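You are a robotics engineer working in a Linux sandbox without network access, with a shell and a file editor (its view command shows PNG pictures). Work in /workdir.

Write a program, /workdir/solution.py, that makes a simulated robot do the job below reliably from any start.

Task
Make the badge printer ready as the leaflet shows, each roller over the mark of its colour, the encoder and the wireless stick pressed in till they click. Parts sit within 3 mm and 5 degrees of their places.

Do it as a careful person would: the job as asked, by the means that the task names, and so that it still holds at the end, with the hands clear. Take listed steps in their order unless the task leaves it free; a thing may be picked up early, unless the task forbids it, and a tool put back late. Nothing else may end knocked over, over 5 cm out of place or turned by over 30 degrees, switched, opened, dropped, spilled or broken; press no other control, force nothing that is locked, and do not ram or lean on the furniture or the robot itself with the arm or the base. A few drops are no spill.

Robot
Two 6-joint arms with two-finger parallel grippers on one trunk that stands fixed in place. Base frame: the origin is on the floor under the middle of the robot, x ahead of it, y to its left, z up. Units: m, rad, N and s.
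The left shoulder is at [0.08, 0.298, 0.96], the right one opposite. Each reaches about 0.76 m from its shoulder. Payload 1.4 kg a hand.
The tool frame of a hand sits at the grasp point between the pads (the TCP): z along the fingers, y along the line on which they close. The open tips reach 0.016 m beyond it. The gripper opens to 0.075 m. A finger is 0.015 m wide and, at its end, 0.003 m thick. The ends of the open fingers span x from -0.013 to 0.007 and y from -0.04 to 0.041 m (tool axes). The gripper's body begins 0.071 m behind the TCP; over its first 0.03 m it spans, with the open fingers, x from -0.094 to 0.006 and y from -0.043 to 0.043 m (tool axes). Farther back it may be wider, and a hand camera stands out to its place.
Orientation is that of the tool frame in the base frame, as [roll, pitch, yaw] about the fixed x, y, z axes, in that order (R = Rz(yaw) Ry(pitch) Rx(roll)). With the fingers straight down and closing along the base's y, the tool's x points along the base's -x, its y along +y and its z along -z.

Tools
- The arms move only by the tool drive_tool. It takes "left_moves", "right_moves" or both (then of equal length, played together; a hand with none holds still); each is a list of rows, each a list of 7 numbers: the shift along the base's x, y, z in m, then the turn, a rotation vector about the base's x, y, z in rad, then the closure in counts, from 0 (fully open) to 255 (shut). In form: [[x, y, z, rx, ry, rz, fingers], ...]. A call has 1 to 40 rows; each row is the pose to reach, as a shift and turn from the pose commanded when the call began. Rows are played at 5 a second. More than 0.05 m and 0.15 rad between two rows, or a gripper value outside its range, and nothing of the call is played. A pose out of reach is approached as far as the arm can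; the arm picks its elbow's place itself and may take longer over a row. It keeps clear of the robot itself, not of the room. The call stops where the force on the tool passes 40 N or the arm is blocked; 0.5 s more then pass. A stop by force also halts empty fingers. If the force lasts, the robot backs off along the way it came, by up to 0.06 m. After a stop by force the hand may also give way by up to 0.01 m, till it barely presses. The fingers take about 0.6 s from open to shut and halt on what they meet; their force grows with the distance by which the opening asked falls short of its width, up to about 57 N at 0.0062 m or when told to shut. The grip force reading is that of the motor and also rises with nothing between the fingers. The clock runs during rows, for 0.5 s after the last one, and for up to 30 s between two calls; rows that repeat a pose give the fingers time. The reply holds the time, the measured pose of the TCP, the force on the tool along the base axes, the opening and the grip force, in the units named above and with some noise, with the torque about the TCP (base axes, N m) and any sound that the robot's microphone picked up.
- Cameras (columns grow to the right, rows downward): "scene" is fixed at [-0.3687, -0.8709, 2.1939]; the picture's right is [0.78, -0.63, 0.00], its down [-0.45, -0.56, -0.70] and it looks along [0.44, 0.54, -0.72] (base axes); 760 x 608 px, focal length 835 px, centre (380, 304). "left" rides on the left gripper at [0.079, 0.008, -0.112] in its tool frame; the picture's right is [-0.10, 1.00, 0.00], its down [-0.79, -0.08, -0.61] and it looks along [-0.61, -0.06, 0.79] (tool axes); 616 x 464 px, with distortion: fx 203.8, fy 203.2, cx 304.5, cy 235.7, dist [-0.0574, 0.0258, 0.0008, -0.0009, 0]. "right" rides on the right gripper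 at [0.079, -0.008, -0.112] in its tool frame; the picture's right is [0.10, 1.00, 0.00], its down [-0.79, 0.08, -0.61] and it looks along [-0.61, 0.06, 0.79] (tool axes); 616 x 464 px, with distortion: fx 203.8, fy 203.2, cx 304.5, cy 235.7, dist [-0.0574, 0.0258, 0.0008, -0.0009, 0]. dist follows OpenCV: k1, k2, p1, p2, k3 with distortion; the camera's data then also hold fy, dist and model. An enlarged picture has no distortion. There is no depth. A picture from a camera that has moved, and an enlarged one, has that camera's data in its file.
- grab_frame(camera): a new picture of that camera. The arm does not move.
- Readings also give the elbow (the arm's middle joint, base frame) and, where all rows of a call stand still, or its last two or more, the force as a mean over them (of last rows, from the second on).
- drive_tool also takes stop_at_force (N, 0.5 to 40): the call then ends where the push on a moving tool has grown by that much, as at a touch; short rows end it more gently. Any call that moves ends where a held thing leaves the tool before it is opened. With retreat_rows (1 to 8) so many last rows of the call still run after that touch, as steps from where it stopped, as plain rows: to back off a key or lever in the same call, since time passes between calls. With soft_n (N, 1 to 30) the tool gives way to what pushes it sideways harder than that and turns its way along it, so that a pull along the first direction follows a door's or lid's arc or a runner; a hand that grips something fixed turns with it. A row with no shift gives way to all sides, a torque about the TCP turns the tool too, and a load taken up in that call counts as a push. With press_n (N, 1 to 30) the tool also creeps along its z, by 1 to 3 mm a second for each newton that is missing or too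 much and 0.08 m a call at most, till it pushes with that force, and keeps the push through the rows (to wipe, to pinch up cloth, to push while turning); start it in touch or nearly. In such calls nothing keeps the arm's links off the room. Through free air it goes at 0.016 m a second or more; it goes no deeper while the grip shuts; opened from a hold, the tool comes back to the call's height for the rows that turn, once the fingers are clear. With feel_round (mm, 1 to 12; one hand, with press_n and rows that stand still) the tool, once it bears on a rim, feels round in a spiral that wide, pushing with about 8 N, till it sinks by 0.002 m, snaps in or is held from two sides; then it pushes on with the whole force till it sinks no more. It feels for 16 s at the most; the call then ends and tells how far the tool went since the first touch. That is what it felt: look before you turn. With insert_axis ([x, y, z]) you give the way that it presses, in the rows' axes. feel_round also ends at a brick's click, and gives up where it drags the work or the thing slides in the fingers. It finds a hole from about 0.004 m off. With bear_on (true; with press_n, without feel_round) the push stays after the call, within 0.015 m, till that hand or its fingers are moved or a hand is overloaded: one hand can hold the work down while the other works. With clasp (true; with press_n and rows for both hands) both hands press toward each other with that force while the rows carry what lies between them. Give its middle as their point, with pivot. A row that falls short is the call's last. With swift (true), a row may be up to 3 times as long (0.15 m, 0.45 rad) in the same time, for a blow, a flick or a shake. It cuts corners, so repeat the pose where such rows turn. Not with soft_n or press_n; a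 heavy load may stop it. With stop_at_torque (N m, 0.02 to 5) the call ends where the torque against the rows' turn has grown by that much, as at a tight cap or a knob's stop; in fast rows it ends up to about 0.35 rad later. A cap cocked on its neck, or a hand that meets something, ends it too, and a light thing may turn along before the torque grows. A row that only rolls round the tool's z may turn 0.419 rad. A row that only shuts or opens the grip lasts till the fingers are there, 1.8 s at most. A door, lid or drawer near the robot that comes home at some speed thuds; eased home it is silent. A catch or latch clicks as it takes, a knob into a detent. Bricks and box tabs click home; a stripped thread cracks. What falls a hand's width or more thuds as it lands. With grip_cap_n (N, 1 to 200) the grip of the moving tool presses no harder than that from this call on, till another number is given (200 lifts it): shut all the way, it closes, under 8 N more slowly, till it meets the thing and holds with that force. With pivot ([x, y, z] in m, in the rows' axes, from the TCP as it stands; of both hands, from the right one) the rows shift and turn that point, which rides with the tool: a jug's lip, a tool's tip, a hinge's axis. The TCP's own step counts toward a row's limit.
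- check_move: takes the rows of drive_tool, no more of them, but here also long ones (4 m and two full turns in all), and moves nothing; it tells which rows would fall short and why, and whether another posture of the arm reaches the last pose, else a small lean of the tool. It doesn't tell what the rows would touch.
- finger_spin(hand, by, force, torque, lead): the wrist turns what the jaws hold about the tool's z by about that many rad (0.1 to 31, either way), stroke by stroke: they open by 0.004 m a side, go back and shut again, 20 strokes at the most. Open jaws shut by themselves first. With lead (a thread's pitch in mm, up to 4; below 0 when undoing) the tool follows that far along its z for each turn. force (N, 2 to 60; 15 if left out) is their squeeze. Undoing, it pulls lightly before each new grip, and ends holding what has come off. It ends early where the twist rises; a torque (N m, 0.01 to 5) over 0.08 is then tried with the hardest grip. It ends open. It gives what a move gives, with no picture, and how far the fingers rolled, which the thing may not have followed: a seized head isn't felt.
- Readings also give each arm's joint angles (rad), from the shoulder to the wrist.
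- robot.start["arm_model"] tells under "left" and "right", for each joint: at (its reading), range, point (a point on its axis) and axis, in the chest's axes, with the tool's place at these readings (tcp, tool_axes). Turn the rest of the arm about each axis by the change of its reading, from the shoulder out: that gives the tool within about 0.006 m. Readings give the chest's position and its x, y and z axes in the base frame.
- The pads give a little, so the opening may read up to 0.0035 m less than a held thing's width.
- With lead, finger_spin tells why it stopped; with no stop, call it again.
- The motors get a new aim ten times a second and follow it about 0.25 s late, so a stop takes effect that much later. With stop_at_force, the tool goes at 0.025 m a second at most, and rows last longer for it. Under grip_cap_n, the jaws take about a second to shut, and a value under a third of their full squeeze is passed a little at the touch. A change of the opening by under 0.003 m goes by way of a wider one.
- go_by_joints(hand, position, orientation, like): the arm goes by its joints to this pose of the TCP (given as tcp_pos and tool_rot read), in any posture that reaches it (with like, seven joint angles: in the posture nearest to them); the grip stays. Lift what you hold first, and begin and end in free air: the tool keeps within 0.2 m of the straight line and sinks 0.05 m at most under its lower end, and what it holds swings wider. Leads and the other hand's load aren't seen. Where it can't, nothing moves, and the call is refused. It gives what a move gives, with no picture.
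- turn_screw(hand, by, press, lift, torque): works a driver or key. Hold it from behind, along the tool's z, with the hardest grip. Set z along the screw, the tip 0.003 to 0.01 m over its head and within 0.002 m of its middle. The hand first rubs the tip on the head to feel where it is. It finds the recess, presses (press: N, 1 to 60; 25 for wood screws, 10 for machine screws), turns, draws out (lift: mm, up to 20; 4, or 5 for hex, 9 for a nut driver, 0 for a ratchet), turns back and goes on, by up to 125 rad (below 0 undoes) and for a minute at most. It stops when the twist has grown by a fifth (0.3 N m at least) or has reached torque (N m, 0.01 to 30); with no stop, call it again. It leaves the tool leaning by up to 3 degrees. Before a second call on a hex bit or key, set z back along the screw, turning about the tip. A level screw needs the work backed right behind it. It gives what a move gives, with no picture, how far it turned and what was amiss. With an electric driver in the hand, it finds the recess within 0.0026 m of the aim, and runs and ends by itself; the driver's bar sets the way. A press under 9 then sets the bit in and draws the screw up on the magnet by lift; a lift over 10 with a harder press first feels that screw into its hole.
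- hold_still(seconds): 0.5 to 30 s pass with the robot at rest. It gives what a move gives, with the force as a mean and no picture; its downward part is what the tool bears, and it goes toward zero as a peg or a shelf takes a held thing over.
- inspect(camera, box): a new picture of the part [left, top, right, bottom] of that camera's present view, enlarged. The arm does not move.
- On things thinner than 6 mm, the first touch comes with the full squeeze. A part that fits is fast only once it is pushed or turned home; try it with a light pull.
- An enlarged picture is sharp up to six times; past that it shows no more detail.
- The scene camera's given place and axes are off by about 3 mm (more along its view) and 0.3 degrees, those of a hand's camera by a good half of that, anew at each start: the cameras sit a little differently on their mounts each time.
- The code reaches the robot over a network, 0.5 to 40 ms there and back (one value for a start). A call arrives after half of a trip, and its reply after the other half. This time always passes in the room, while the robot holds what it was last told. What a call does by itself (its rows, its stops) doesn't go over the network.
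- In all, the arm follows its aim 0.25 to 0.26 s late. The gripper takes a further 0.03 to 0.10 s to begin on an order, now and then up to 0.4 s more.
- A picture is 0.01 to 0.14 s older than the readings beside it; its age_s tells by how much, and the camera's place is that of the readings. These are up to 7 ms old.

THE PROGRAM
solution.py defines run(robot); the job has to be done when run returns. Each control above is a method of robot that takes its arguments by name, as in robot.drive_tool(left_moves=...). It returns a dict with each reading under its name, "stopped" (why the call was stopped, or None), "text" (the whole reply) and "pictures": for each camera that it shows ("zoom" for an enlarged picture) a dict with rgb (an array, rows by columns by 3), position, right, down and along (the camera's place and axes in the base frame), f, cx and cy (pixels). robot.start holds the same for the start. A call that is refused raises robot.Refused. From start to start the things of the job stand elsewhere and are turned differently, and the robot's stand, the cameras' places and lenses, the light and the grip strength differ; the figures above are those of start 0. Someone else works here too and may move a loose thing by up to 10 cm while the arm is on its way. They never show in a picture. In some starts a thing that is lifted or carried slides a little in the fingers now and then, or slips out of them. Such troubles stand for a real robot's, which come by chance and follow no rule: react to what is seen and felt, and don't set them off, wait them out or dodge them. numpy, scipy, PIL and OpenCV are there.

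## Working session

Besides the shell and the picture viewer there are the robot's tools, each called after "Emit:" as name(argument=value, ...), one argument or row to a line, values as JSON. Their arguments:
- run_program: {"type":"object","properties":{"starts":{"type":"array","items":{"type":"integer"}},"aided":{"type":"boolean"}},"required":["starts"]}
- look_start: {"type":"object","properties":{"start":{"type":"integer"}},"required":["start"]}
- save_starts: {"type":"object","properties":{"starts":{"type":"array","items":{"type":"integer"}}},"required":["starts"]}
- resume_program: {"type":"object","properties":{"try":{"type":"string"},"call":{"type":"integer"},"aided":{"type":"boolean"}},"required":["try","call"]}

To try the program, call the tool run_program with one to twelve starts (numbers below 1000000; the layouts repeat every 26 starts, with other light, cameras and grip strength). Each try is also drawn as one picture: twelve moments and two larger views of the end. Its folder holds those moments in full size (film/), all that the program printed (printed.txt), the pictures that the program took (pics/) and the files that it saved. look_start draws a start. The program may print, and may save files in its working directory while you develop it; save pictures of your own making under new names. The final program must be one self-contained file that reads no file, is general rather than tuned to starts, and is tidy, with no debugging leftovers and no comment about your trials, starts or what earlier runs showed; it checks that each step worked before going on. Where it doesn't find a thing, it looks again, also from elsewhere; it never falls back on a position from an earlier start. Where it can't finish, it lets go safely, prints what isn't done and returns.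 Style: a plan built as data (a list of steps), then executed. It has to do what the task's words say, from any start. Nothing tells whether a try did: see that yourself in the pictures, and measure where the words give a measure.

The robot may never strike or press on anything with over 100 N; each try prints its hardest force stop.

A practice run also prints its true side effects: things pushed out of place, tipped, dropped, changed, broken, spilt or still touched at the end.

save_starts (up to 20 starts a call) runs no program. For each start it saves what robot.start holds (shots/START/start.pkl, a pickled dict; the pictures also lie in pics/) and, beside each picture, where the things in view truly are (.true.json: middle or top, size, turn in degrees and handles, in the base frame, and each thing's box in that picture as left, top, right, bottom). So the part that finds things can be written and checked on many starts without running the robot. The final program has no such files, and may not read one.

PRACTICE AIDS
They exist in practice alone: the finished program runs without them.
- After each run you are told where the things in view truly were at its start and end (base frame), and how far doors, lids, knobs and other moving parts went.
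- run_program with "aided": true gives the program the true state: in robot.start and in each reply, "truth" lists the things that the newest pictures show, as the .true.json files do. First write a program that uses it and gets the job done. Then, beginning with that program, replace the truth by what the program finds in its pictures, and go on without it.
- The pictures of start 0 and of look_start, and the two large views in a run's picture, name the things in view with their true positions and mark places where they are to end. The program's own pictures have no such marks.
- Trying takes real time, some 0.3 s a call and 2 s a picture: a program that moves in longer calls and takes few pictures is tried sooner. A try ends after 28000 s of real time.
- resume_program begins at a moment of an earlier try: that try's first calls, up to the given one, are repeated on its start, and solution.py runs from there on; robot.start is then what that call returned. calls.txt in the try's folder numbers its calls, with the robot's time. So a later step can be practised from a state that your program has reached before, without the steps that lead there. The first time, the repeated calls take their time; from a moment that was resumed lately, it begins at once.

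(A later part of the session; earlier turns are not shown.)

```bash
cd /workdir/dev; cat src/e_motion.py; cat rv.py devlog.py
```

```text
# ---------------------------------------------------------------- what is known, and how well

JITTER = spread(0.15, 0.08)


class Belief:
    """The doubts about the arms' errors and about the things' poses, as one covariance."""

    def __init__(self):
        self.covariance, self.slots = np.zeros((0, 0)), {}

    def renew(self, member, covariance):
        """Gives a member a doubt of its own, unrelated to the others."""
        if member not in self.slots:
            size = len(self.covariance)
            self.slots[member] = np.arange(size, size + len(covariance))
            self.covariance = np.pad(self.covariance, (0, len(covariance)))
        self.fade(member, 0.0, covariance)

    def fade(self, member, keep, covariance):
        """Keeps a share of a member's last unknowns, and adds new doubt to them."""
        slots = self.slots[member][-len(covariance):]
        self.covariance[slots] *= np.reshape(keep, (-1, 1))
        self.covariance[:, slots] *= keep
        self.covariance[np.ix_(slots, slots)] += covariance

    def tie(self, thing, carrier):
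        """Adds to a thing's doubt that of the thing which carries it."""
        mixing = np.eye(len(self.covariance))
        mixing[np.ix_(self.slots[thing], self.slots[carrier])] = adjoint(inv(thing.pose) @ carrier.pose)
        self.covariance = mixing @ self.covariance @ mixing.T

    def effects(self, arm, pose, thing=None):
        """How the unknowns move a pose, or the thing at it, in its own axes, as an arm's camera sees it."""
        rows = np.zeros((6, len(self.covariance)))
        rows[:, self.slots[arm]] = -adjoint(inv(pose)) @ arm.effects()
        if thing:
            rows[:, self.slots[thing]] = np.eye(6)
        return rows

    def doubt(self, arm, pose, thing=None):
        rows = self.effects(arm, pose, thing)
        return rows @ self.covariance @ rows.T + JITTER

    def learn(self, arm, thing, fit):
        """Takes in a fit that began from the present pose and doubt of a thing."""
        doubt = self.doubt(arm, thing.pose, thing)
        gain = self.covariance @ self.effects(arm, thing.pose, thing).T @ inv(doubt)
        self.covariance -= gain @ (doubt - inv(inv(doubt) + fit.information)) @ gain.T
        self.covariance = (self.covariance + self.covariance.T) / 2
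        seen, noise = inv(arm.tool) @ fit.pose, JITTER @ inv(doubt) @ offset(thing.pose, fit.pose)
        for rest in (0, noise):
            step = gain @ (offset(thing.pose, arm.tool @ seen) - rest)
            for member, slots in self.slots.items():
                member.correct(step[slots])


# ---------------------------------------------------------------- moving an arm

# Each joint sticks until its aim leads by some angle, and its link has some play against its motor.
STICKING = np.array([0.48, 1.55, 0.95, 0.75, 0.85, 0.9]) * DEG
PLAY = np.array([0.13, 0.06, 0.06, 0.07, 0.12, 0.08]) * DEG
SCATTER = np.array([0.1, 0.2, 0.22, 0.16, 0.14, 0.16]) * DEG
LEAST_STEP = 0.1 * DEG
STIFFNESS = np.array([80.0, 80, 80, 11, 11, 11])
FOLDED = np.array([50, 0, 100, 68, 0, 0]) * DEG
LEAST_BEND, LEANS = 16 * DEG, np.arange(0, 30, 0.25) * DEG
LEFT_OVER = spread(0.9, 0.22)
GRIP_FORCE = 30
LIFT = 0.035


def directions(steps):
    """The way that each joint goes in each step; a run too short to be made counts as standing still."""
    runs = np.cumsum(np.diff(steps >= 0, axis=0, prepend=True), axis=0)
    totals = np.array([np.bincount(run, step)[run] for run, step in zip(runs.T, steps.T)]).T
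    return np.sign(totals) * (np.abs(totals) > LEAST_STEP)


class Trouble(Exception):
    """Something did not come off, but may be tried again."""


class Lost(Trouble):
    """A part is neither in the hand nor where it should be."""


class Stuck(Exception):
    """There is no way to go on."""


class Arm:
    """An arm with its camera. Joint angles are those of the links, short of their constant errors."""

    def __init__(self, robot, name, belief):
        self.robot, self.name, self.side, self.belief = robot, name, SIDES[name], belief
        self.shoulder = frame(SHOULDER * (1, self.side, 1))
        self.aim = self.reading(robot.start)
        self.motors = postures(self.side, self.aim)
        self.lens, self.grey = robot.start["pictures"][name], None
        self.mount = inv(self.aim) @ camera_pose(self.lens)
        self.sticking, self.sag = STICKING.copy(), np.zeros(6)
        self.gap = self.opening = self.grip = FULL_GAP
        self.held = self.hold = self.first_hold = self.hold_doubt = self.lack = None
        self.heard, self.angles, self.adrift = "", robot.start[name + "_joint angles"], False
        # Six errors each: the shoulder's pose, the joints' zeros, what is left at the tool, the links' play.
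        self.errors = np.zeros(24)
        belief.renew(self, np.diag(np.r_[np.diag(spread(4, 0.5)), np.full(6, 2 * DEG) ** 2, np.diag(LEFT_OVER), PLAY ** 2]))
        self.correct(0)

    def call(self, control, **arguments):
        try:
            return getattr(self.robot, control)(**arguments)
        except self.robot.Refused as refusal:
            raise Trouble(f"{control} was refused: {refusal}") from refusal

    def reading(self, reply):
        return frame(reply[self.name + "_tcp_pos"], from_angles(reply[self.name + "_tool_rot"]))

    def correct(self, step):
        self.errors += step
        self.root = self.shoulder @ nudge(self.errors[:6]) @ inv(self.shoulder)
        self.joints = self.motors + self.errors[18:]
        self.tool = self.frames(self.joints)[-1]
        if self.held:
            self.held.pose = self.tool @ self.hold

    def frames(self, joints):
        frames = [self.root @ pose for pose in links(self.side, joints + self.errors[6:12])]
        return frames[:6] + [frames[6] @ nudge(self.errors[12:18])]

    def joints_for(self, tools):
        return postures(self.side, inv(self.root) @ tools @ inv(nudge(self.errors[12:18]))) - self.errors[6:12]

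    def effects(self):
        frames = self.frames(self.joints)
        return np.c_[adjoint(self.shoulder), twists(frames), adjoint(frames[-1]), twists(frames)]

    def take_in(self, reply, brisk=False):
        """Follows the readings. The further the arm has gone, the less is known about its small errors."""
        motors = postures(self.side, self.reading(reply))
        keep = np.repeat([np.exp(-norm(motors - self.motors) / (60 * DEG)), 0.0 if brisk else 0.65], 6)
        self.errors[12:] *= keep
        self.belief.fade(self, keep, np.diag((1 - keep ** 2) * np.r_[np.diag(LEFT_OVER), PLAY ** 2]))
        self.motors, self.gap = motors, max(reply[self.name + "_finger_gap"], 0.0)
        self.heard, self.angles = self.heard + reply["text"], reply[self.name + "_joint angles"]
        self.correct(0)

    # -- seeing

    def body(self):
        return [(fingers(round(self.gap / MM)), self.tool), (HAND_BODY, self.tool)]

    def picture(self, box):
        picture = self.call("inspect", camera=self.name, box=[int(v) for v in box])["pictures"]["zoom"]
        return View(picture, self.tool @ self.mount, self.grey)

    def picture_of(self, points, margin=12):
        """An enlarged picture that holds some points."""
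        local = carry(inv(self.tool @ self.mount), points)
        slopes = local[:, :2] / np.maximum(local[:, 2:], 0.03)
        pixels = slopes * self.lens["f"] + (self.lens["cx"], self.lens["cy"])
        size = np.array(self.lens["rgb"].shape[1::-1])
        low, high = np.clip([pixels.min(0) - margin, pixels.max(0) + margin], 0.1 * size, 0.9 * size)
        half = max(np.max((high - low) / size), 0.18) * size / 2
        middle = np.clip((low + high) / 2, half, size - half)
        return self.picture([*(middle - half), *(middle + half)])

    def find_fingers(self):
        """Finds out how the camera sits on the hand."""
        shape = fingers(round(self.gap / MM))
        view = self.picture_of(carry(self.tool, shape.corners[shape.corners[:, 2] > -0.02]), 25)
        fit = align([view], shape, self.tool, 2 * spread(1.7, 0.05), [(HAND_BODY, self.tool)])
        if fit.quality > 0.25:
            self.mount = inv(fit.pose) @ self.tool @ self.mount

    # -- keeping clear

    def room(self, joints, gap, obstacles, load=None, least=0.0):
        """For some postures, the share of their wanted room that the hand, its load, the wrist and the forearm have."""
        frames, hand = self.frames(joints), hand_balls(round(gap / MM))
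        if load is not None:
            hand = np.r_[hand, np.c_[load, np.zeros((len(load), 2))]]
        pieces = {6: hand, 3: WRIST_BALLS, 2: FOREARM_BALLS}
        points = np.concatenate([carry_each(frames[link], balls[:, :3]) for link, balls in pieces.items()], -2)
        balls = np.concatenate(list(pieces.values()))
        return room(points, balls[:, 3], np.maximum(balls[:, 4], least), obstacles)

    def reach(self, tool):
        """The posture for a pose of the tool, which leans outward if that is needed to keep the elbow bent."""
        place, joints = tool[:3, 3], self.joints_for(tool)
        if joints[2] < LEAST_BEND:
            axis = unit(np.cross(self.shoulder[:3, 3] - place, tool[:3, :3] @ TOOL_OFFSET))
            leaning = self.joints_for(np.array([frame(place, turn(lean * axis) @ tool[:3, :3]) for lean in LEANS]))
            joints = leaning[np.argmax(np.minimum(leaning[:, 2], LEAST_BEND))]
        return np.clip(joints, JOINT_LOW + 2.5 * DEG, JOINT_HIGH - 2.5 * DEG)

    def line(self, start, end):
        """Postures along a straight line of the tool."""
        way = np.r_[end[:3, 3] - start[:3, 3], unturn(end[:3, :3] @ start[:3, :3].T)]
        shares = np.linspace(0, 1, int(norm(way[:3]) / 0.005) + 2)
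        return np.array([self.reach(frame(start[:3, 3] + s * way[:3], turn(s * way[3:]) @ start[:3, :3])) for s in shares])

    def travel(self, goal, obstacles):
        """Goes up, across and down to a pose of the tool, no higher than it takes to keep clear."""
        if self.adrift:
            self.find_aim()
        load = carry(self.hold, self.held.outline) if self.held else None
        gap = max(self.gap, self.opening)
        points = np.r_[hand_balls(round(gap / MM))[:, :3], np.zeros((0, 3)) if load is None else load]
        routes = []
        for level, fold in [(z, 0) for z in np.arange(0.77, 0.94, 0.02)] + [(z, f) for z in (0.86, 0.92, 1.0) for f in (0, 0.3, 0.6, 1)]:
            up, down = (self.line(pose, shifted(pose, UP * max(level - carry(pose, points)[:, 2].min(), 0)))
                        for pose in (self.tool, goal))
            stops = np.array([up[-1], up[-1], down[-1], down[-1]])
            stops[1:3, 1:5] += fold * (FOLDED[1:5] - stops[1:3, 1:5])
            across = np.concatenate([np.linspace(a, b, int(norm(b - a) / 0.04) + 2) for a, b in zip(stops, stops[1:])])
            routes.append((self.room(across, gap, obstacles, load, 0.025).min(), np.r_[up, across, down[::-1]]))
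            if routes[-1][0] >= 1:
                break
        share, route = max(routes, key=lambda option: option[0])
        if share < 0.1:
            raise Trouble("there is no free way")
        self.follow(route, 0.028)
        self.adapt()

    def fold(self, obstacles):
        folded = FOLDED * (self.side, 1, 1, 1, 1, 1)
        if norm(self.joints - folded) > 0.1:
            self.travel(self.frames(folded)[-1], obstacles)

    # -- driving

    def go_to(self, pose):
        """Goes through free air to a pose as the readings give it."""
        self.call("go_by_joints", hand=self.name, position=pose[:3, 3].tolist(), orientation=to_angles(pose),
                  like=list(self.angles))
        self.aim, self.adrift = pose, False
        self.take_in(self.call("hold_still", seconds=0.8), brisk=True)

    def find_aim(self):
        """A stop leaves the motors' aim unknown; this sets it anew, a little higher up."""
        self.follow(self.line(self.tool, shifted(self.tool, UP * LIFT)), 0.008)
        with suppress(Trouble):
            self.go_to(self.aim)

    def drive(self, aims, brisk=False, **options):
        """Plays aims for the motors, in as many rows and calls as that takes."""
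        poses = [self.aim]
        for pose in links(self.side, np.array(aims))[-1]:
            start, way = poses[-1], offset(poses[-1], pose)
            count = int(max(norm(way[:3]) / 0.045, norm(way[3:]) / 0.12)) + 1
            poses += [start @ nudge(way * k / count) for k in range(1, count)] + [pose]
        closure = int(round(255 * (1 - self.opening / FULL_GAP)))
        poses = poses[1:]
        while poses:
            rows = np.array([[*(pose[:3, 3] - self.aim[:3, 3]), *unturn(pose[:3, :3] @ self.aim[:3, :3].T)] for pose in poses[:40]])
            rows = rows[np.maximum.accumulate(norm(rows[:, 3:], axis=1)) < 2.0]
            reply = self.call("drive_tool", **{self.name + "_moves": [row + [closure] for row in rows.tolist()]}, **options)
            self.aim, poses = poses[len(rows) - 1], poses[len(rows):]
            if reply["stopped"]:
                self.aim, self.adrift, poses, brisk = self.reading(reply), True, [], True
            self.take_in(reply, brisk)
        if self.held and (self.gap < 0.5 * self.grip or "left the tool" in reply["text"]):
            raise Lost("it slipped out of the fingers")
        if reply["stopped"]:
            raise Trouble(reply["stopped"])

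    def bearing(self, joints, force):
        """The lead of the aim with which the hand's load, or else its pads, can push with some force."""
        frames = self.frames(joints)
        point = carry(frames[-1] @ self.hold, self.held.shape.middle) if self.held else carry(frames[-1], PAD)
        return twists(frames).T @ np.r_[force, np.cross(point, force)] / STIFFNESS

    def follow(self, route, pace, push=None, urge=0.0):
        """Goes along postures at some metres a row, leading each joint by its friction, and relaxes there.

        It may push with some force at the end. Tells by how much each joint fell short."""
        places = links(self.side, route)[-1][:, :3, 3]
        lengths = np.maximum(norm(np.diff(places, axis=0), axis=1), 0.25 * norm(np.diff(route, axis=0), axis=1))
        marks = np.r_[0, np.cumsum(lengths + 1e-9)]
        count = int(marks[-1] / pace + 2 + 2 * (marks[-1] > 2 * pace))
        speeds = np.minimum(np.minimum(np.arange(1, count + 1) / 2, np.arange(count, 0, -1) ** 1.5 / 6), 1)
        path = np.array([np.interp(np.cumsum(speeds) / speeds.sum() * marks[-1], marks, joint) for joint in route.T]).T
        ways = directions(np.diff(path, axis=0, prepend=[self.joints]))
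        motors, aims = self.motors, []
        for joints, way in zip(path, ways):
            motors = np.where(way, joints - self.errors[18:], motors)
            reach = norm((links(self.side, joints)[-1] - self.shoulder)[:2, 3])
            rest = motors + self.sag - (0, 0.6 * DEG * reach, 0, 0, 0, 0)
            if self.held:
                rest = rest + self.bearing(joints, UP * self.held.weight)
            aims.append(rest + way * (self.sticking * (1, 0.3 + 1.72 * reach, 1, 1, 1, 1) + urge))
        aims += aims[-1:] * 2
        if push is not None:
            aims += [aims[-1] + share * self.bearing(path[-1], push) for share in (0.3, 0.6, 0.85, 1, 1, 1, 0.5)]
        self.drive(aims + [rest], pace > 0.015)
        short = np.clip((motors - self.motors) * ways[-1], -0.6 * DEG, 0.6 * DEG)
        self.lack = (short + urge * np.abs(ways[-1]), ways[-1], pace < 0.015)
        return short

    def adapt(self):
        """Learns friction and sag from the last move, which met nothing."""
        needed, way, slow = self.lack
        self.sag = np.clip(self.sag + 0.2 * needed * way, -0.6 * DEG, 0.6 * DEG)
        self.sticking = np.clip(self.sticking + 0.15 * needed * slow, 0.6 * STICKING, 1.6 * STICKING)

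    def glide(self, goal):
        self.follow(self.line(self.tool, goal), 0.008)
        self.adapt()

    def drag(self, goal, force):
        """Glides to a pose while the fingertips push with some force."""
        sag, self.sag = self.sag, self.sag + self.bearing(self.joints, force)
        try:
            self.follow(self.line(self.tool, goal), 0.004)
        finally:
            self.sag = sag

    def motions(self, focus):
        """How each joint moves a frame on the tool, in that frame's axes."""
        return adjoint(inv(self.tool @ focus)) @ twists(self.frames(self.joints))

    def settle(self, goal, focus, measure, tries=4):
        """Brings a frame on the tool near a pose, by some measure of the miss, moving as few joints as will do."""
        urge = np.zeros(6)
        for _ in range(tries):
            miss, effects = measure @ offset(self.tool @ focus, goal), measure @ self.motions(focus)
            options = []
            for chosen in product((0, 1), repeat=6):
                used = effects * chosen
                step = np.linalg.solve(used.T @ used + np.eye(6) / (4 * DEG) ** 2, used.T @ miss)
                if np.all(np.abs(step[np.flatnonzero(chosen)]) > LEAST_STEP):
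                    options.append((np.sum((miss - used @ step) ** 2) + np.sum((used * SCATTER) ** 2), step))
            step = min(options, key=lambda option: option[0])[1]
            if norm(miss) < 1 or not step.any():
                break
            urge += 0.35 * self.follow(np.array([self.joints, self.joints + step]), 0.005, urge=urge)
            self.adapt()

    def set_fingers(self, opening):
        self.opening = opening
        self.drive([postures(self.side, self.aim)] * (3 if opening else 7), grip_cap_n=GRIP_FORCE)
# review of a run: python rv.py RUN pic[:name] ...
from lib import *
def shapes():
    pr=make_printer(); ps=make_parts(pr); S={t.name:t.shape for t in [pr,make_leaflet()]+ps+make_holders({p.name:p for p in ps})}; S['body']=HAND_BODY
    for g in range(77): S[g]=fingers(g)
    return S
SH=shapes()
def rundir(r): return '/workdir/runs/'+r if os.path.isdir('/workdir/runs/'+r) else sorted(glob.glob('/workdir/runs/%s*'%r))[0]
def load(r):
    d=rundir(r); L=pickle.load(open(d+'/log.pkl','rb')); L['pics']=sorted(glob.glob(d+'/pics/*_zoom.png'),key=lambda p:int(os.path.basename(p).split('_')[0])); return L
def view_of(L,f): return View(loadpic(L['pics'][f['n']-1]),f['cam'],f.get('grey'))
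def others_of(f): return [(SH[n],T) for n,T in f['others'] if n in SH]
if __name__=='__main__':
    L=load(sys.argv[1]); ims=[]
    for a in sys.argv[2:]:
        n=int(a.rstrip('r')); fs=[f for f in L['fits'] if f['n']==n]
        if not fs or a.endswith('r'): ims.append(cv2.imread(L['pics'][n-1])); continue
        v=view_of(L,fs[0]); im=np.clip(v.rgb[...,::-1]*(200/np.percentile(v.rgb,97)),0,255).astype(np.uint8).copy()
        fs=list({f['name']:f for f in fs[::-1] if f['name'] in SH}.values())
        for i,f in enumerate(fs):
            s=Strokes(View(loadpic(L['pics'][n-1]),f['cam'],f.get('grey')),SH[f['name']],f['pose'],others_of(f))
            for p,t,l in zip(s.at,s.tangent,s.length):
                cv2.line(im,tuple(int(x) for x in (p-t*l*.25)*16),tuple(int(x) for x in (p+t*l*.25)*16),[(0,255,0),(255,0,255),(0,255,255),(255,255,0)][i%4],1,cv2.LINE_AA,4)
        cv2.putText(im,a,(4,16),0,.6,(255,255,255),2); ims.append(im)
    ims=[cv2.resize(i,(616,462)) for i in ims]
    while len(ims)%2 and len(ims)>1: ims.append(ims[0]*0)
    cv2.imwrite('ov.png',np.vstack([np.hstack(ims[i:i+2]) for i in range(0,len(ims),2)]))

# ======== development only
import pickle, time, traceback, sys
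np.set_printoptions(precision=2,suppress=True,linewidth=200)
_out=open('log.txt','w'); say=print
def log(*a): say(*a,file=_out,flush=True)
def print(*a): log('SAY',*a); say('t%d'%LOG['time'],str(a[0])[:110])
SC=np.r_[[1/MM]*3,[1/DEG]*3]
LOG=dict(n=0,fits=[],moves=[],calls=0,time=0,rounds=[])
def f6(v): return '['+' '.join('%.1f'%x for x in v)+']'
def wrap(cls,name,after):
    old=getattr(cls,name)
    def new(self,*a,**k):
        r=old(self,*a,**k); after(self,r,*a,**k); return r
    setattr(cls,name,new)
wrap(Job,'__init__',lambda s,r,robot: LOG.update(job=s))
def _pic(self,r,box): LOG['n']+=1; r.n=LOG['n']
wrap(Arm,'picture',_pic)
_align=align
def align(views,shape,prior,cov,others=(),**k):
    fit=_align(views,shape,prior,cov,others,**k)
    who=sys._getframe(1); who=(who.f_back if who.f_code.co_name.startswith('<') else who).f_code.co_name
    if who in ('sightings','search_leaflet','max','align_widely'): return fit
    job=LOG['job']; names={id(t.shape):t.name for t in job.stock}; names[id(HAND_BODY)]='body'
    for g in range(77): names[id(fingers(g))]=g
    nm=names.get(id(shape)) or next((h.name for h in job.holders if shape.solids[0] is h.shape.solids[0]),'?'); n=getattr(views[0],'n',0)
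    if fit.count: log('    pic%d %s q%.2f n%d d%s sd%s'%(n,nm,fit.quality,fit.count,f6(offset(prior,fit.pose)*SC),f6(np.sqrt(np.diag(cov))*SC)))
    LOG['fits'].append(dict(n=n,name=nm,who=who,cam=views[0].pose,grey=views[0].grey,prior=prior,cov=cov,others=[(names.get(id(s)),T) for s,T in others],pose=fit.pose,q=fit.quality))
    return fit
_aw=align_widely
def align_widely(views,shape,prior,cov,others):
    fit=_aw(views,shape,prior,cov,others)
    if fit.count: log('    pic%d WIDE q%.2f n%d d%s sd%s'%(getattr(views[0],'n',0),fit.quality,fit.count,f6(offset(prior,fit.pose)*SC),f6(np.sqrt(np.diag(cov))*SC)))
    return fit
def _study(self,r,views):
    log('ROUND',[v.n for a,v in views],' '.join('%s%.2f'%(t.name.split()[-1][:4],t.merit) for t in self.stock if t.merit and t not in self.fitted))
    LOG['rounds'].append(dict(views=[dict(n=v.n,arm=a.name,cam=a.tool@a.mount,tool=a.tool,grey=a.grey,motors=a.motors,mount=a.mount) for a,v in views],poses={t.name:t.pose for t in self.things()}))
wrap(Bench,'study',_study)
wrap(Bench,'survey',lambda s,r: log('FOUND',', '.join('%s %s'%(t.name,f6([*t.pose[:2,3]/MM,heading(t.pose)/DEG])) for t in s.things())))
_follow=Arm.follow
def follow(self,route,pace,push=None,urge=0.0):
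    free=pace!=.004
    q0=self.joints.copy(); sag=self.sag.copy(); st=self.sticking.copy(); r=_follow(self,route,pace,push,urge)
    T=self.frames(route[-1])[-1]; way=np.sign(route[-1]-route[-2])
    LOG['moves'].append(dict(arm=self.name,q0=q0,want=route[-1],got=self.joints.copy(),motors=self.motors.copy(),way=way,sag=sag,st=st,free=free,pace=pace,held=self.held and self.held.name,n=LOG['n']))
    log('  %s p%d%s dq%s miss%s mm%s gap%.1f t%.0f c%d'%(self.name[0],pace/MM,'' if push is None else ' push%d'%-push[2],f6((route[-1]-q0)/DEG),f6((self.joints-route[-1])/DEG),f6((self.tool[:3,3]-T[:3,3])/MM),self.gap/MM,LOG['time'],LOG['calls']),
          'REL'+f6(offset(self.held.seat(),self.held.pose)*SC) if self.held and norm(self.held.pose[:2,3]-self.held.seat()[:2,3])<.03 else '')
    return r
Arm.follow=follow
def _call(self,reply,control,**k):
    LOG['calls']+=1; LOG['time']=reply.get('time',LOG['time'])
    x=[l for l in reply.get('text','').split('\n') if not l.startswith(('left','right','time','chest','stops so far'))]
    if control!='inspect' and (x or reply.get('stopped')): log('   !!',x)
wrap(Arm,'call',_call)
wrap(Arm,'set_fingers',lambda s,r,o: log('  fingers %.1f -> %.1f'%(o/MM,s.gap/MM)))
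_plan=plan_move
def plan_move(part,*a):
    t0=time.time(); m=_plan(part,*a)
    if m is None: log('PLAN',part.name,'none'); return m
    d=lambda T: 'tilt%d%s q%s'%(np.arccos(-T[2,2])/DEG+.5,'du'[int(T[2,0]>0)],np.round(m.arm.joints_for(T)/DEG).astype(int))
    sk=' skew%d/%d'%((np.arctan2(m.met[1,1],m.met[0,1])/DEG+45.5)%90-45,round(np.arcsin(m.met[2,1])/DEG)) if m.met_width!=m.held_width else ''
    log('PLAN',part.name,m.arm.name,'cost%.1f w%d gap %d%s'%(m.cost,m.met_width/MM+.5,m.gap/MM,sk),d(m.source.pose@m.met),'->',d(m.target.pose@m.held),'to',f6(m.target.pose[:3,3]*1000),'STAND'*int(m.target.pose[2,2]<.5),'c%d'%LOG['calls'],'%.1fs'%(time.time()-t0))
    return m
_rel=plan_release
def plan_release(arm,*a):
    s=_rel(arm,*a); log('RELEASE',s and 'cost%.1f gap%d drop%s at%s'%(s.costs[0],s.gaps[0]/MM,s.drop,f6([*s.pose[:2,3]/MM,heading(s.pose)/DEG])),'wanted',f6([*a[2][:2,3]/MM,heading(a[2])/DEG]))
    if a[3] and (s is None or s.drop is None): say('t%d'%LOG['time'],'regrasp',arm.held.name)
    return s
def _seated(self,r,arm,part):
    T=part.seat()@half_turns(part.seat(),part.pose); d=offset(T,part.pose)*SC; log('DONE',part.name,r,f6(d),'t%d'%LOG['time'])
wrap(Job,'is_seated',_seated)
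_run=run
def run(robot):
    try: _run(robot)
    except Exception: say(traceback.format_exc()[-600:])
    finally: pickle.dump({k:v for k,v in LOG.items() if k!='job'},open('log.pkl','wb'))
_shv=plan_shove
def plan_shove(part,*a):
    t0=time.time(); r=_shv(part,*a)
    if r is None: log('SHOVE none'); return r
    sh,arm,tool=r; T=part.pose@tool; E=part.pose@sh.poses[-1]
    log('SHOVE',part.name,arm.name,'side' if sh.depth else 'top','from',f6([*part.pose[:2,3]/MM,heading(part.pose)/DEG]),'to',f6([*E[:2,3]/MM,heading(E)/DEG]),'at',f6(sh.point/MM),'tilt%d'%(np.arccos(-T[2,2])/DEG),np.round(arm.joints_for(T)/DEG),'c%d'%LOG['calls'],'%.0fs'%(time.time()-t0))
    return r
wrap(Job,'shove',lambda s,r,part,*a: log('SHOVED',f6([*part.pose[:2,3]/MM,heading(part.pose)/DEG])))
# ---- snapshots for resuming
ARM_KEYS='aim motors lens grey mount sticking sag gap opening grip angles adrift errors'.split()
THING_KEYS='pose merit fell_at handled misses shoves skids refusals ring_signs'.split()
def snapshot(job):
    return dict(calls=LOG['calls'],cov=job.belief.covariance.copy(),slots={m.name:s for m,s in job.belief.slots.items()},ground=job.ground,
        arms={a.name:{k:copy(getattr(a,k)) for k in ARM_KEYS} for a in job.arms},
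        things={t.name:dict({k:copy(getattr(t,k)) for k in THING_KEYS if hasattr(t,k)},load={p.name:v for p,v in t.load.items()}) for t in job.stock})
def restore(job,s):
    by={m.name:m for m in job.stock+job.arms}
    job.belief.covariance,job.belief.slots,job.ground=s['cov'],{by[n]:v for n,v in s['slots'].items()},s['ground']
    for n,d in s['things'].items():
        t=by[n]; t.load.clear(); t.load.update({by[p]:v for p,v in d.pop('load').items()})
        if d.get('fell_at') is not None and hasattr(t,'fall'): t.pose=np.eye(4); t.fall()
        vars(t).update(d)
    for n,d in s['arms'].items(): vars(by[n]).update(d); by[n].correct(0)
_expose=Job.expose
def expose(self,part):
    if not any(a.held for a in self.arms): LOG.setdefault('snaps',{})[LOG['calls']]=dict(snapshot(self),part=part.name)
    return _expose(self,part)
Job.expose=expose
RESUME=None
def resume(robot):
    folder,call,first,last=RESUME
    class Dummy: start=pickle.load(open('/workdir/shots/0/start.pkl','rb'))
    job=Job(Dummy)
    for a in job.arms: a.robot=robot
    restore(job,pickle.load(open('/workdir/runs/%s/log.pkl'%folder,'rb'))['snaps'][call]); LOG['calls']=call
    try:
        for _,action,*arguments in PLAN[first:last]: action(job,*arguments)
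    except (Trouble,Stuck) as t: print('Stopped',t)
    job.withdraw()
def run(robot):
    try: (resume if RESUME else _run)(robot)
    except Exception: say(traceback.format_exc()[-600:])
    finally: pickle.dump({k:v for k,v in LOG.items() if k!='job'},open('log.pkl','wb'))
```

```bash
cd /workdir/dev; cat src/f_plan.py; timeout 200 python rv.py 038_start167 155 156
```

```text
# ---------------------------------------------------------------- choosing grasps

HALF_TURN = spin(2, np.pi)
DETOUR, AWKWARD, HANDY = 2.5, 4.0, 0.38
PICK_SPARES, PLACE_SPARES = (0.018, 0.012, 0.008), (0.009, 0.005, 0.003)
HAND_CORNERS = np.array([(-96, 43, -62), (-96, -43, -62), (100, 20, -112), (100, -20, -112), (0, 0, 16)]) * MM


def awkwardness(arm, tools, lift):
    """The cost of the arm's postures at some poses of the tool, and of lifting it from there."""
    steep, camera_low = -tools[..., 2, 2], -tools[..., 2, 0]
    fair = (steep > -0.1) & (np.min(tools[..., 2, :3] @ HAND_CORNERS.T, -1) + tools[..., 2, 3] > TABLE)
    cost = np.where(fair, 1.5 * (1 - steep) + np.clip(camera_low - 0.5, 0, None), np.inf)
    cost[fair] += np.maximum(*(strain(arm.joints_for(frame(UP * height) @ tools[fair])) for height in (0, lift)))
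    return cost


def jaws(tools, skin):
    """Where the fingers of some tools would meet the skin of a part, along their y."""
    local = carry_each(inv(tools).astype(np.float32), skin) / MM
    x, y, z = np.moveaxis(local, -1, 0)
    between = (z < FINGER[-1, 0] - 1) & (x < FINGER[-1, 2]) & (x > np.interp(z, FINGER[:, 0], FINGER[:, 1])) & (np.abs(y) < 38)
    return np.array([np.where(between, side * y, -99).max(1) for side in (1, -1)]) * MM


class Grasps:
    """Ways to grip a part, and their costs. Of each there is the tool's pose in the part's axes and the width
    between the pads, first as they meet it and then once it has turned flat against them."""

    def __init__(self, rows):
        self.met, self.met_widths, self.held, self.held_widths, self.costs = (np.array(column) for column in zip(*rows))

    @classmethod
    def of(cls, part, arms=()):
        """The grasps that meet a part's faces squarely, and slewed or banked ones that suit some arms where it is.

        Those cost more that are like a hold with which the part did not go in."""
        most = 90 if part.fell_at is None else 180
        tilts = spin(1, np.arange(-most, most + 1, 5) * DEG) @ np.diag([-1.0, 1, -1, 1]) @ frame(-PAD)
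        rows = []
        for point, axis, width, cost, skews in part.holds:
            towards = spin(1, (axis == 2) * np.sign(point[0]) * np.pi / 2)
            squares = frame(point) @ towards @ spin(2, np.array([0, np.pi]) + (axis != 1) * np.pi / 2)[:, None]
            held = (squares @ tilts).reshape(-1, 4, 4)
            rows += [(tool, width, tool, width, cost) for tool in held]
            if arms and skews:
                slews, banks = np.transpose(skews)[..., None, None]
                met = (squares @ spin(2, slews * DEG) @ spin(0, banks * DEG) @ tilts).reshape(-1, 4, 4)
                costs = np.repeat(cost + 0.8 + np.abs(slews) / 20 + np.abs(banks) / 8, len(held))
                totals = costs + np.min([awkwardness(arm, part.pose @ met, LIFT) for arm in arms], 0)
                chosen = np.argsort(totals)[:min(np.isfinite(totals).sum(), 600)]
                rows += [(met[k] @ frame((0, (a - b) / 2, 0)), max(round(a + b, 3), width) + 0.001, held[k % len(held)], width, costs[k])
                         for k, a, b in zip(chosen, *jaws(met[chosen], part.shape.skin(point, 0.05)))
                         if 0.8 * width < a + b < FULL_GAP - 0.007]
        grasps = cls(rows)
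        for bad in part.bad_holds:
            grasps.costs += DETOUR * np.exp(-norm(np.abs(grasps.held[:, :3, 2]) - np.abs(bad[2, :3]), axis=1) / 0.5)
        return grasps


class Station:
    """A pose at which an arm takes or leaves a part, and what each grasp costs there; at a seat, how far the part falls."""

    def __init__(self, arm, part, grasps, pose, obstacles, taking, cost=0.0, drop=None):
        self.arm, self.part, self.grasps, self.pose, self.obstacles, self.drop = arm, part, grasps, pose, obstacles, drop
        if taking:
            self.tools, self.widths, self.spares, self.own = pose @ grasps.met, grasps.met_widths, PICK_SPARES, [(part.shape, pose)]
        else:
            self.tools, self.widths, self.spares, self.own = pose @ grasps.held, grasps.held_widths, PLACE_SPARES, []
        self.costs = cost + awkwardness(arm, self.tools, LIFT if drop is None else part.guide + 0.012 - drop)
        self.gaps, self.under = np.zeros(len(self.costs)), np.zeros(len(self.costs), bool)

    def roofed(self, chosen, gap):
        """Whether the part lies over a fingertip in some grasps, so that the hand cannot come and go from above."""
        eye = self.pose[:3, 3] + 3 * UP
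        rays = carry_each(self.tools[chosen], PAD + np.outer((0.5, -0.5), (0, gap, 0))).reshape(-1, 3) - eye
        return np.any((cast([(self.part.shape, self.pose)], eye, unit(rays))[0] < norm(rays, axis=1)).reshape(-1, 2), 1)

    def examine(self, chosen):
        """Adds the cost of crowding to some grasps, and settles how wide their fingers open."""
        chosen = chosen[(self.gaps[chosen] == 0) & np.isfinite(self.costs[chosen])]
        for width in set(self.widths[chosen]):
            some = chosen[self.widths[chosen] == width]
            gaps, joints = np.minimum(width + np.array(self.spares), FULL_GAP), self.arm.joints_for(self.tools[some])
            shares = np.minimum([self.arm.room(joints, gap, self.obstacles + self.own) for gap in gaps],
                                self.arm.room(joints, width, self.obstacles))
            tried = np.where(shares > 0.25, 4 * (1 - shares) ** 2, np.inf) + 0.15 * np.arange(len(gaps))[:, None]
            self.under[some] = self.roofed(some, gaps[0] + 0.003)
            self.costs[some] += tried.min(0) + np.where(self.under[some], 1.0 if self.drop else np.inf, 0)
            self.gaps[some] = gaps[tried.argmin(0)]


class Move:
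    """One carrying of a part between two stations, with the grasp that suits both best."""

    def __init__(self, source, target, bound=np.inf):
        self.source, self.target, self.arm, grasps = source, target, source.arm, source.grasps
        while True:
            costs = grasps.costs + source.costs + target.costs
            order = np.argsort(costs)[:20]
            best, self.cost = order[0], costs[order[0]]
            if self.cost >= bound:
                self.cost = np.inf
                break
            if source.gaps[best] and target.gaps[best]:
                break
            order = order[costs[order] < bound]
            source.examine(order)
            target.examine(order[np.isfinite(source.costs[order])])
        self.met, self.held, self.gap = grasps.met[best], grasps.held[best], source.gaps[best]
        self.met_width, self.held_width = grasps.met_widths[best], grasps.held_widths[best]


def best_move(sources, targets, bound=np.inf):
    best = None
    for source in sources:
        for target in targets:
            if target.arm is source.arm:
                move = Move(source, target, bound)
                if move.cost < bound:
                    best, bound = move, move.cost
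    return best


def move_to(sources, spot, bound=np.inf):
    return best_move(sources, [Station(s.arm, s.part, s.grasps, spot, s.obstacles, False) for s in sources], bound)


def seat_stations(arms, part, grasps, obstacles):
    """The part at its seat, either way round, or a little above to be let fall into it."""
    return [Station(arm, part, grasps, shifted(part.seat() @ lean @ flip, UP * drop), obstacles, False, 0.3 * rank + leaning, drop)
            for rank, drop in enumerate(part.drops) for leaning, lean in enumerate(part.leans)
            for arm in arms for flip in (np.eye(4), HALF_TURN)]


def freedom(part, poses, things, ground, caution=1.0):
    """For poses on the table, all in one stance, the share of its wanted room that a part has; none far from the other things."""
    low, high = part.shape.low, part.shape.high
    outline = np.array(list(product(*(np.linspace(a, b, int((b - a) / 0.02) + 2) for a, b in zip(low, high)))))
    heights = carry(poses[0], outline)[:, 2]
    outlines = carry_each(poses, outline[heights < heights.min() + MM]) + UP * 1.002
    blocks = [(thing.bulk, shifted(thing.pose, UP)) for thing in things if thing is not part]
    edge = cv2.convexHull(ground.astype(np.float32))[:, 0]
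    inward = unit((np.roll(edge, -1, 0) - edge) @ [[0, 1], [-1, 0]])
    among = np.all(outlines.mean(1)[:, :2] @ inward.T - np.sum(edge * inward, 1) > 0.6 * caution * norm(high[:2]), 1)
    return np.where(among, room(outlines, 0.0, 0.018 * caution, blocks), -np.inf)


def free_spots(part, things, ground, stances=None):
    """Poses among some points known to be on the table where a part can be set down."""
    places = list(product(*(np.arange(low, high, 0.025) for low, high in zip(ground.min(0), ground.max(0)))))
    found = []
    for stance in stances or part.stances:
        height = TABLE - part.bottom(stance)
        poses = np.array([frame((x, y, height)) for x, y in places])[:, None] @ spin(2, np.arange(16) * np.pi / 8) @ stance
        poses = poses.reshape(-1, 4, 4)
        found.append(poses[freedom(part, poses, things, ground) >= 1])
    return np.concatenate(found)


def plan_move(part, arms, things, ground, far_ahead=True):
    """The best move toward the seat: straight there, or to a spot on the table for a new grasp."""
    others = [thing for thing in things if thing is not part]
    obstacles = [(thing.shape, thing.pose) for thing in others]
    best, bound = None, np.inf
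    square, spots = Grasps.of(part), free_spots(part, others, ground)
    for askew in (False, True):
        grasps = Grasps.of(part, arms) if askew else square
        sources = [Station(arm, part, grasps, part.pose, obstacles, True) for arm in arms]
        best = best_move(sources, seat_stations(arms, part, grasps, obstacles), bound) or best
        bound = best.cost if best else np.inf
        if bound > DETOUR + 0.5:
            seats = seat_stations(arms, part, square, obstacles)
            best = detour(part, sources, seats, obstacles, spots, bound) or best
        bound = best.cost if best else np.inf
        if bound < AWKWARD:
            break
    if best is None and far_ahead:
        moved = copy(part)
        for moved.pose in handy_spots(part, sources, spots):
            move = move_to(sources, moved.pose)
            if move and plan_move(moved, arms, others, ground, False):
                return move
    return best


def distances(poses, arms):
    """How far out some poses are from the nearest shoulder."""
    return np.min([norm(poses[:, :2, 3] - arm.shoulder[:2, 3], axis=1) for arm in arms], 0)


def handy_spots(part, sources, spots):
    """A few spots within easy reach to which a part may be taken, in each of its stances by turns."""
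    costs = hope(sources, spots) + 10 * np.abs(distances(spots, [source.arm for source in sources]) - HANDY)
    spots = spots[np.argsort(costs)[:np.isfinite(costs).sum()]]
    kinds = [spots[spots[:, 2, :3] @ stance[2, :3] > 0.9][::25] for stance in part.stances]
    return [kind[k] for k in range(12) for kind in kinds if k < len(kind)][:12]


def hope(stations, spots):
    """For each of some spots, the least cost that a move between it and one of the stations may have."""
    least, grasps = np.full(len(spots), np.inf), stations[0].grasps
    for arm in dict.fromkeys(station.arm for station in stations):
        own = [station for station in stations if station.arm is arm]
        for station in own:
            station.examine(np.argsort(grasps.costs + station.costs)[:1500])
        costs = grasps.costs + np.min([np.where(station.gaps, station.costs, np.inf) for station in own], 0)
        order = np.argsort(costs)[:np.isfinite(costs).sum()]
        firsts = np.unique(np.round(grasps.held[order, :3, :3], 2) + 0.0, axis=0, return_index=True)[1]
        for k in order[np.sort(firsts)[:70]]:
            least = np.minimum(least, costs[k] + awkwardness(arm, spots @ grasps.held[k], LIFT))
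    return least


def detour(part, sources, seats, obstacles, spots, bound):
    """The best move to one of some spots from which the part can go on to its seat; its cost is that of both."""
    extra = DETOUR + 0.5 * norm(spots[:, :3, 3] - part.pose[:3, 3], axis=1)
    hopes, best = extra + hope(seats, spots), None
    spots, extra, hopes = (column[hopes < bound] for column in (spots, extra, hopes))
    hopes += hope(sources, spots)
    for count, n in enumerate(np.argsort(hopes)[:400]):
        if hopes[n] >= bound - count / 200:
            break
        onward = best_move([Station(source.arm, part, seats[0].grasps, spots[n], obstacles, True)
                            for source in sources], seats, bound - extra[n])
        there = onward and move_to(sources, spots[n], bound - extra[n] - onward.cost)
        if there:
            best = there
            best.cost = bound = extra[n] + there.cost + onward.cost
    return best


def roomy_spot(arm, things, ground):
    """A pose like that of the part in a hand, at a handy place with much room around it."""
    part = arm.held
    spots = free_spots(part, things, ground)
    rooms = np.min([thing.block.gap(carry(inv(thing.pose), spots[:, :3, 3])) for thing in things if thing is not part], 0)
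    costs = np.abs(distances(spots, [arm]) - HANDY) - 4 * np.minimum(rooms, 0.07 + part.shape.radius)
    return frame(spots[costs.argmin(), :3, 3], part.pose[:3, :3]) if len(spots) else part.pose


def plan_release(arm, things, ground, wanted, to_seat):
    """Where an arm can best leave a part as it holds it: at the seat if asked to, or else on the table near a pose.

    A part that has swung in the fingers may be set down on its edge, with the hand as it was when it took it."""
    part = arm.held
    present, first = (Grasps([(inv(hold), arm.gap) * 2 + (0.0,)]) for hold in (arm.hold, arm.first_hold))
    obstacles = [(thing.shape, thing.pose) for thing in things if thing is not part]

    def best(stations):
        for station in stations:
            station.examine(np.zeros(1, int))
        return min((station for station in stations if np.isfinite(station.costs[0])), key=lambda s: s.costs[0], default=None)

    def on_table(grasps):
        spots = free_spots(part, things, ground)
        costs = 10 * norm(spots[:, :2, 3] - wanted[:2, 3], axis=1) + 3 * norm(spots[:, :3, :3] - wanted[:3, :3], axis=(1, 2))
        order = np.argsort(costs + awkwardness(arm, spots @ grasps.held[0], LIFT))[:200]
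        return best([Station(arm, part, grasps, spots[n], obstacles, False, costs[n]) for n in order])

    return to_seat and best(seat_stations([arm], part, present, obstacles)) or on_table(present) or on_table(first)
```

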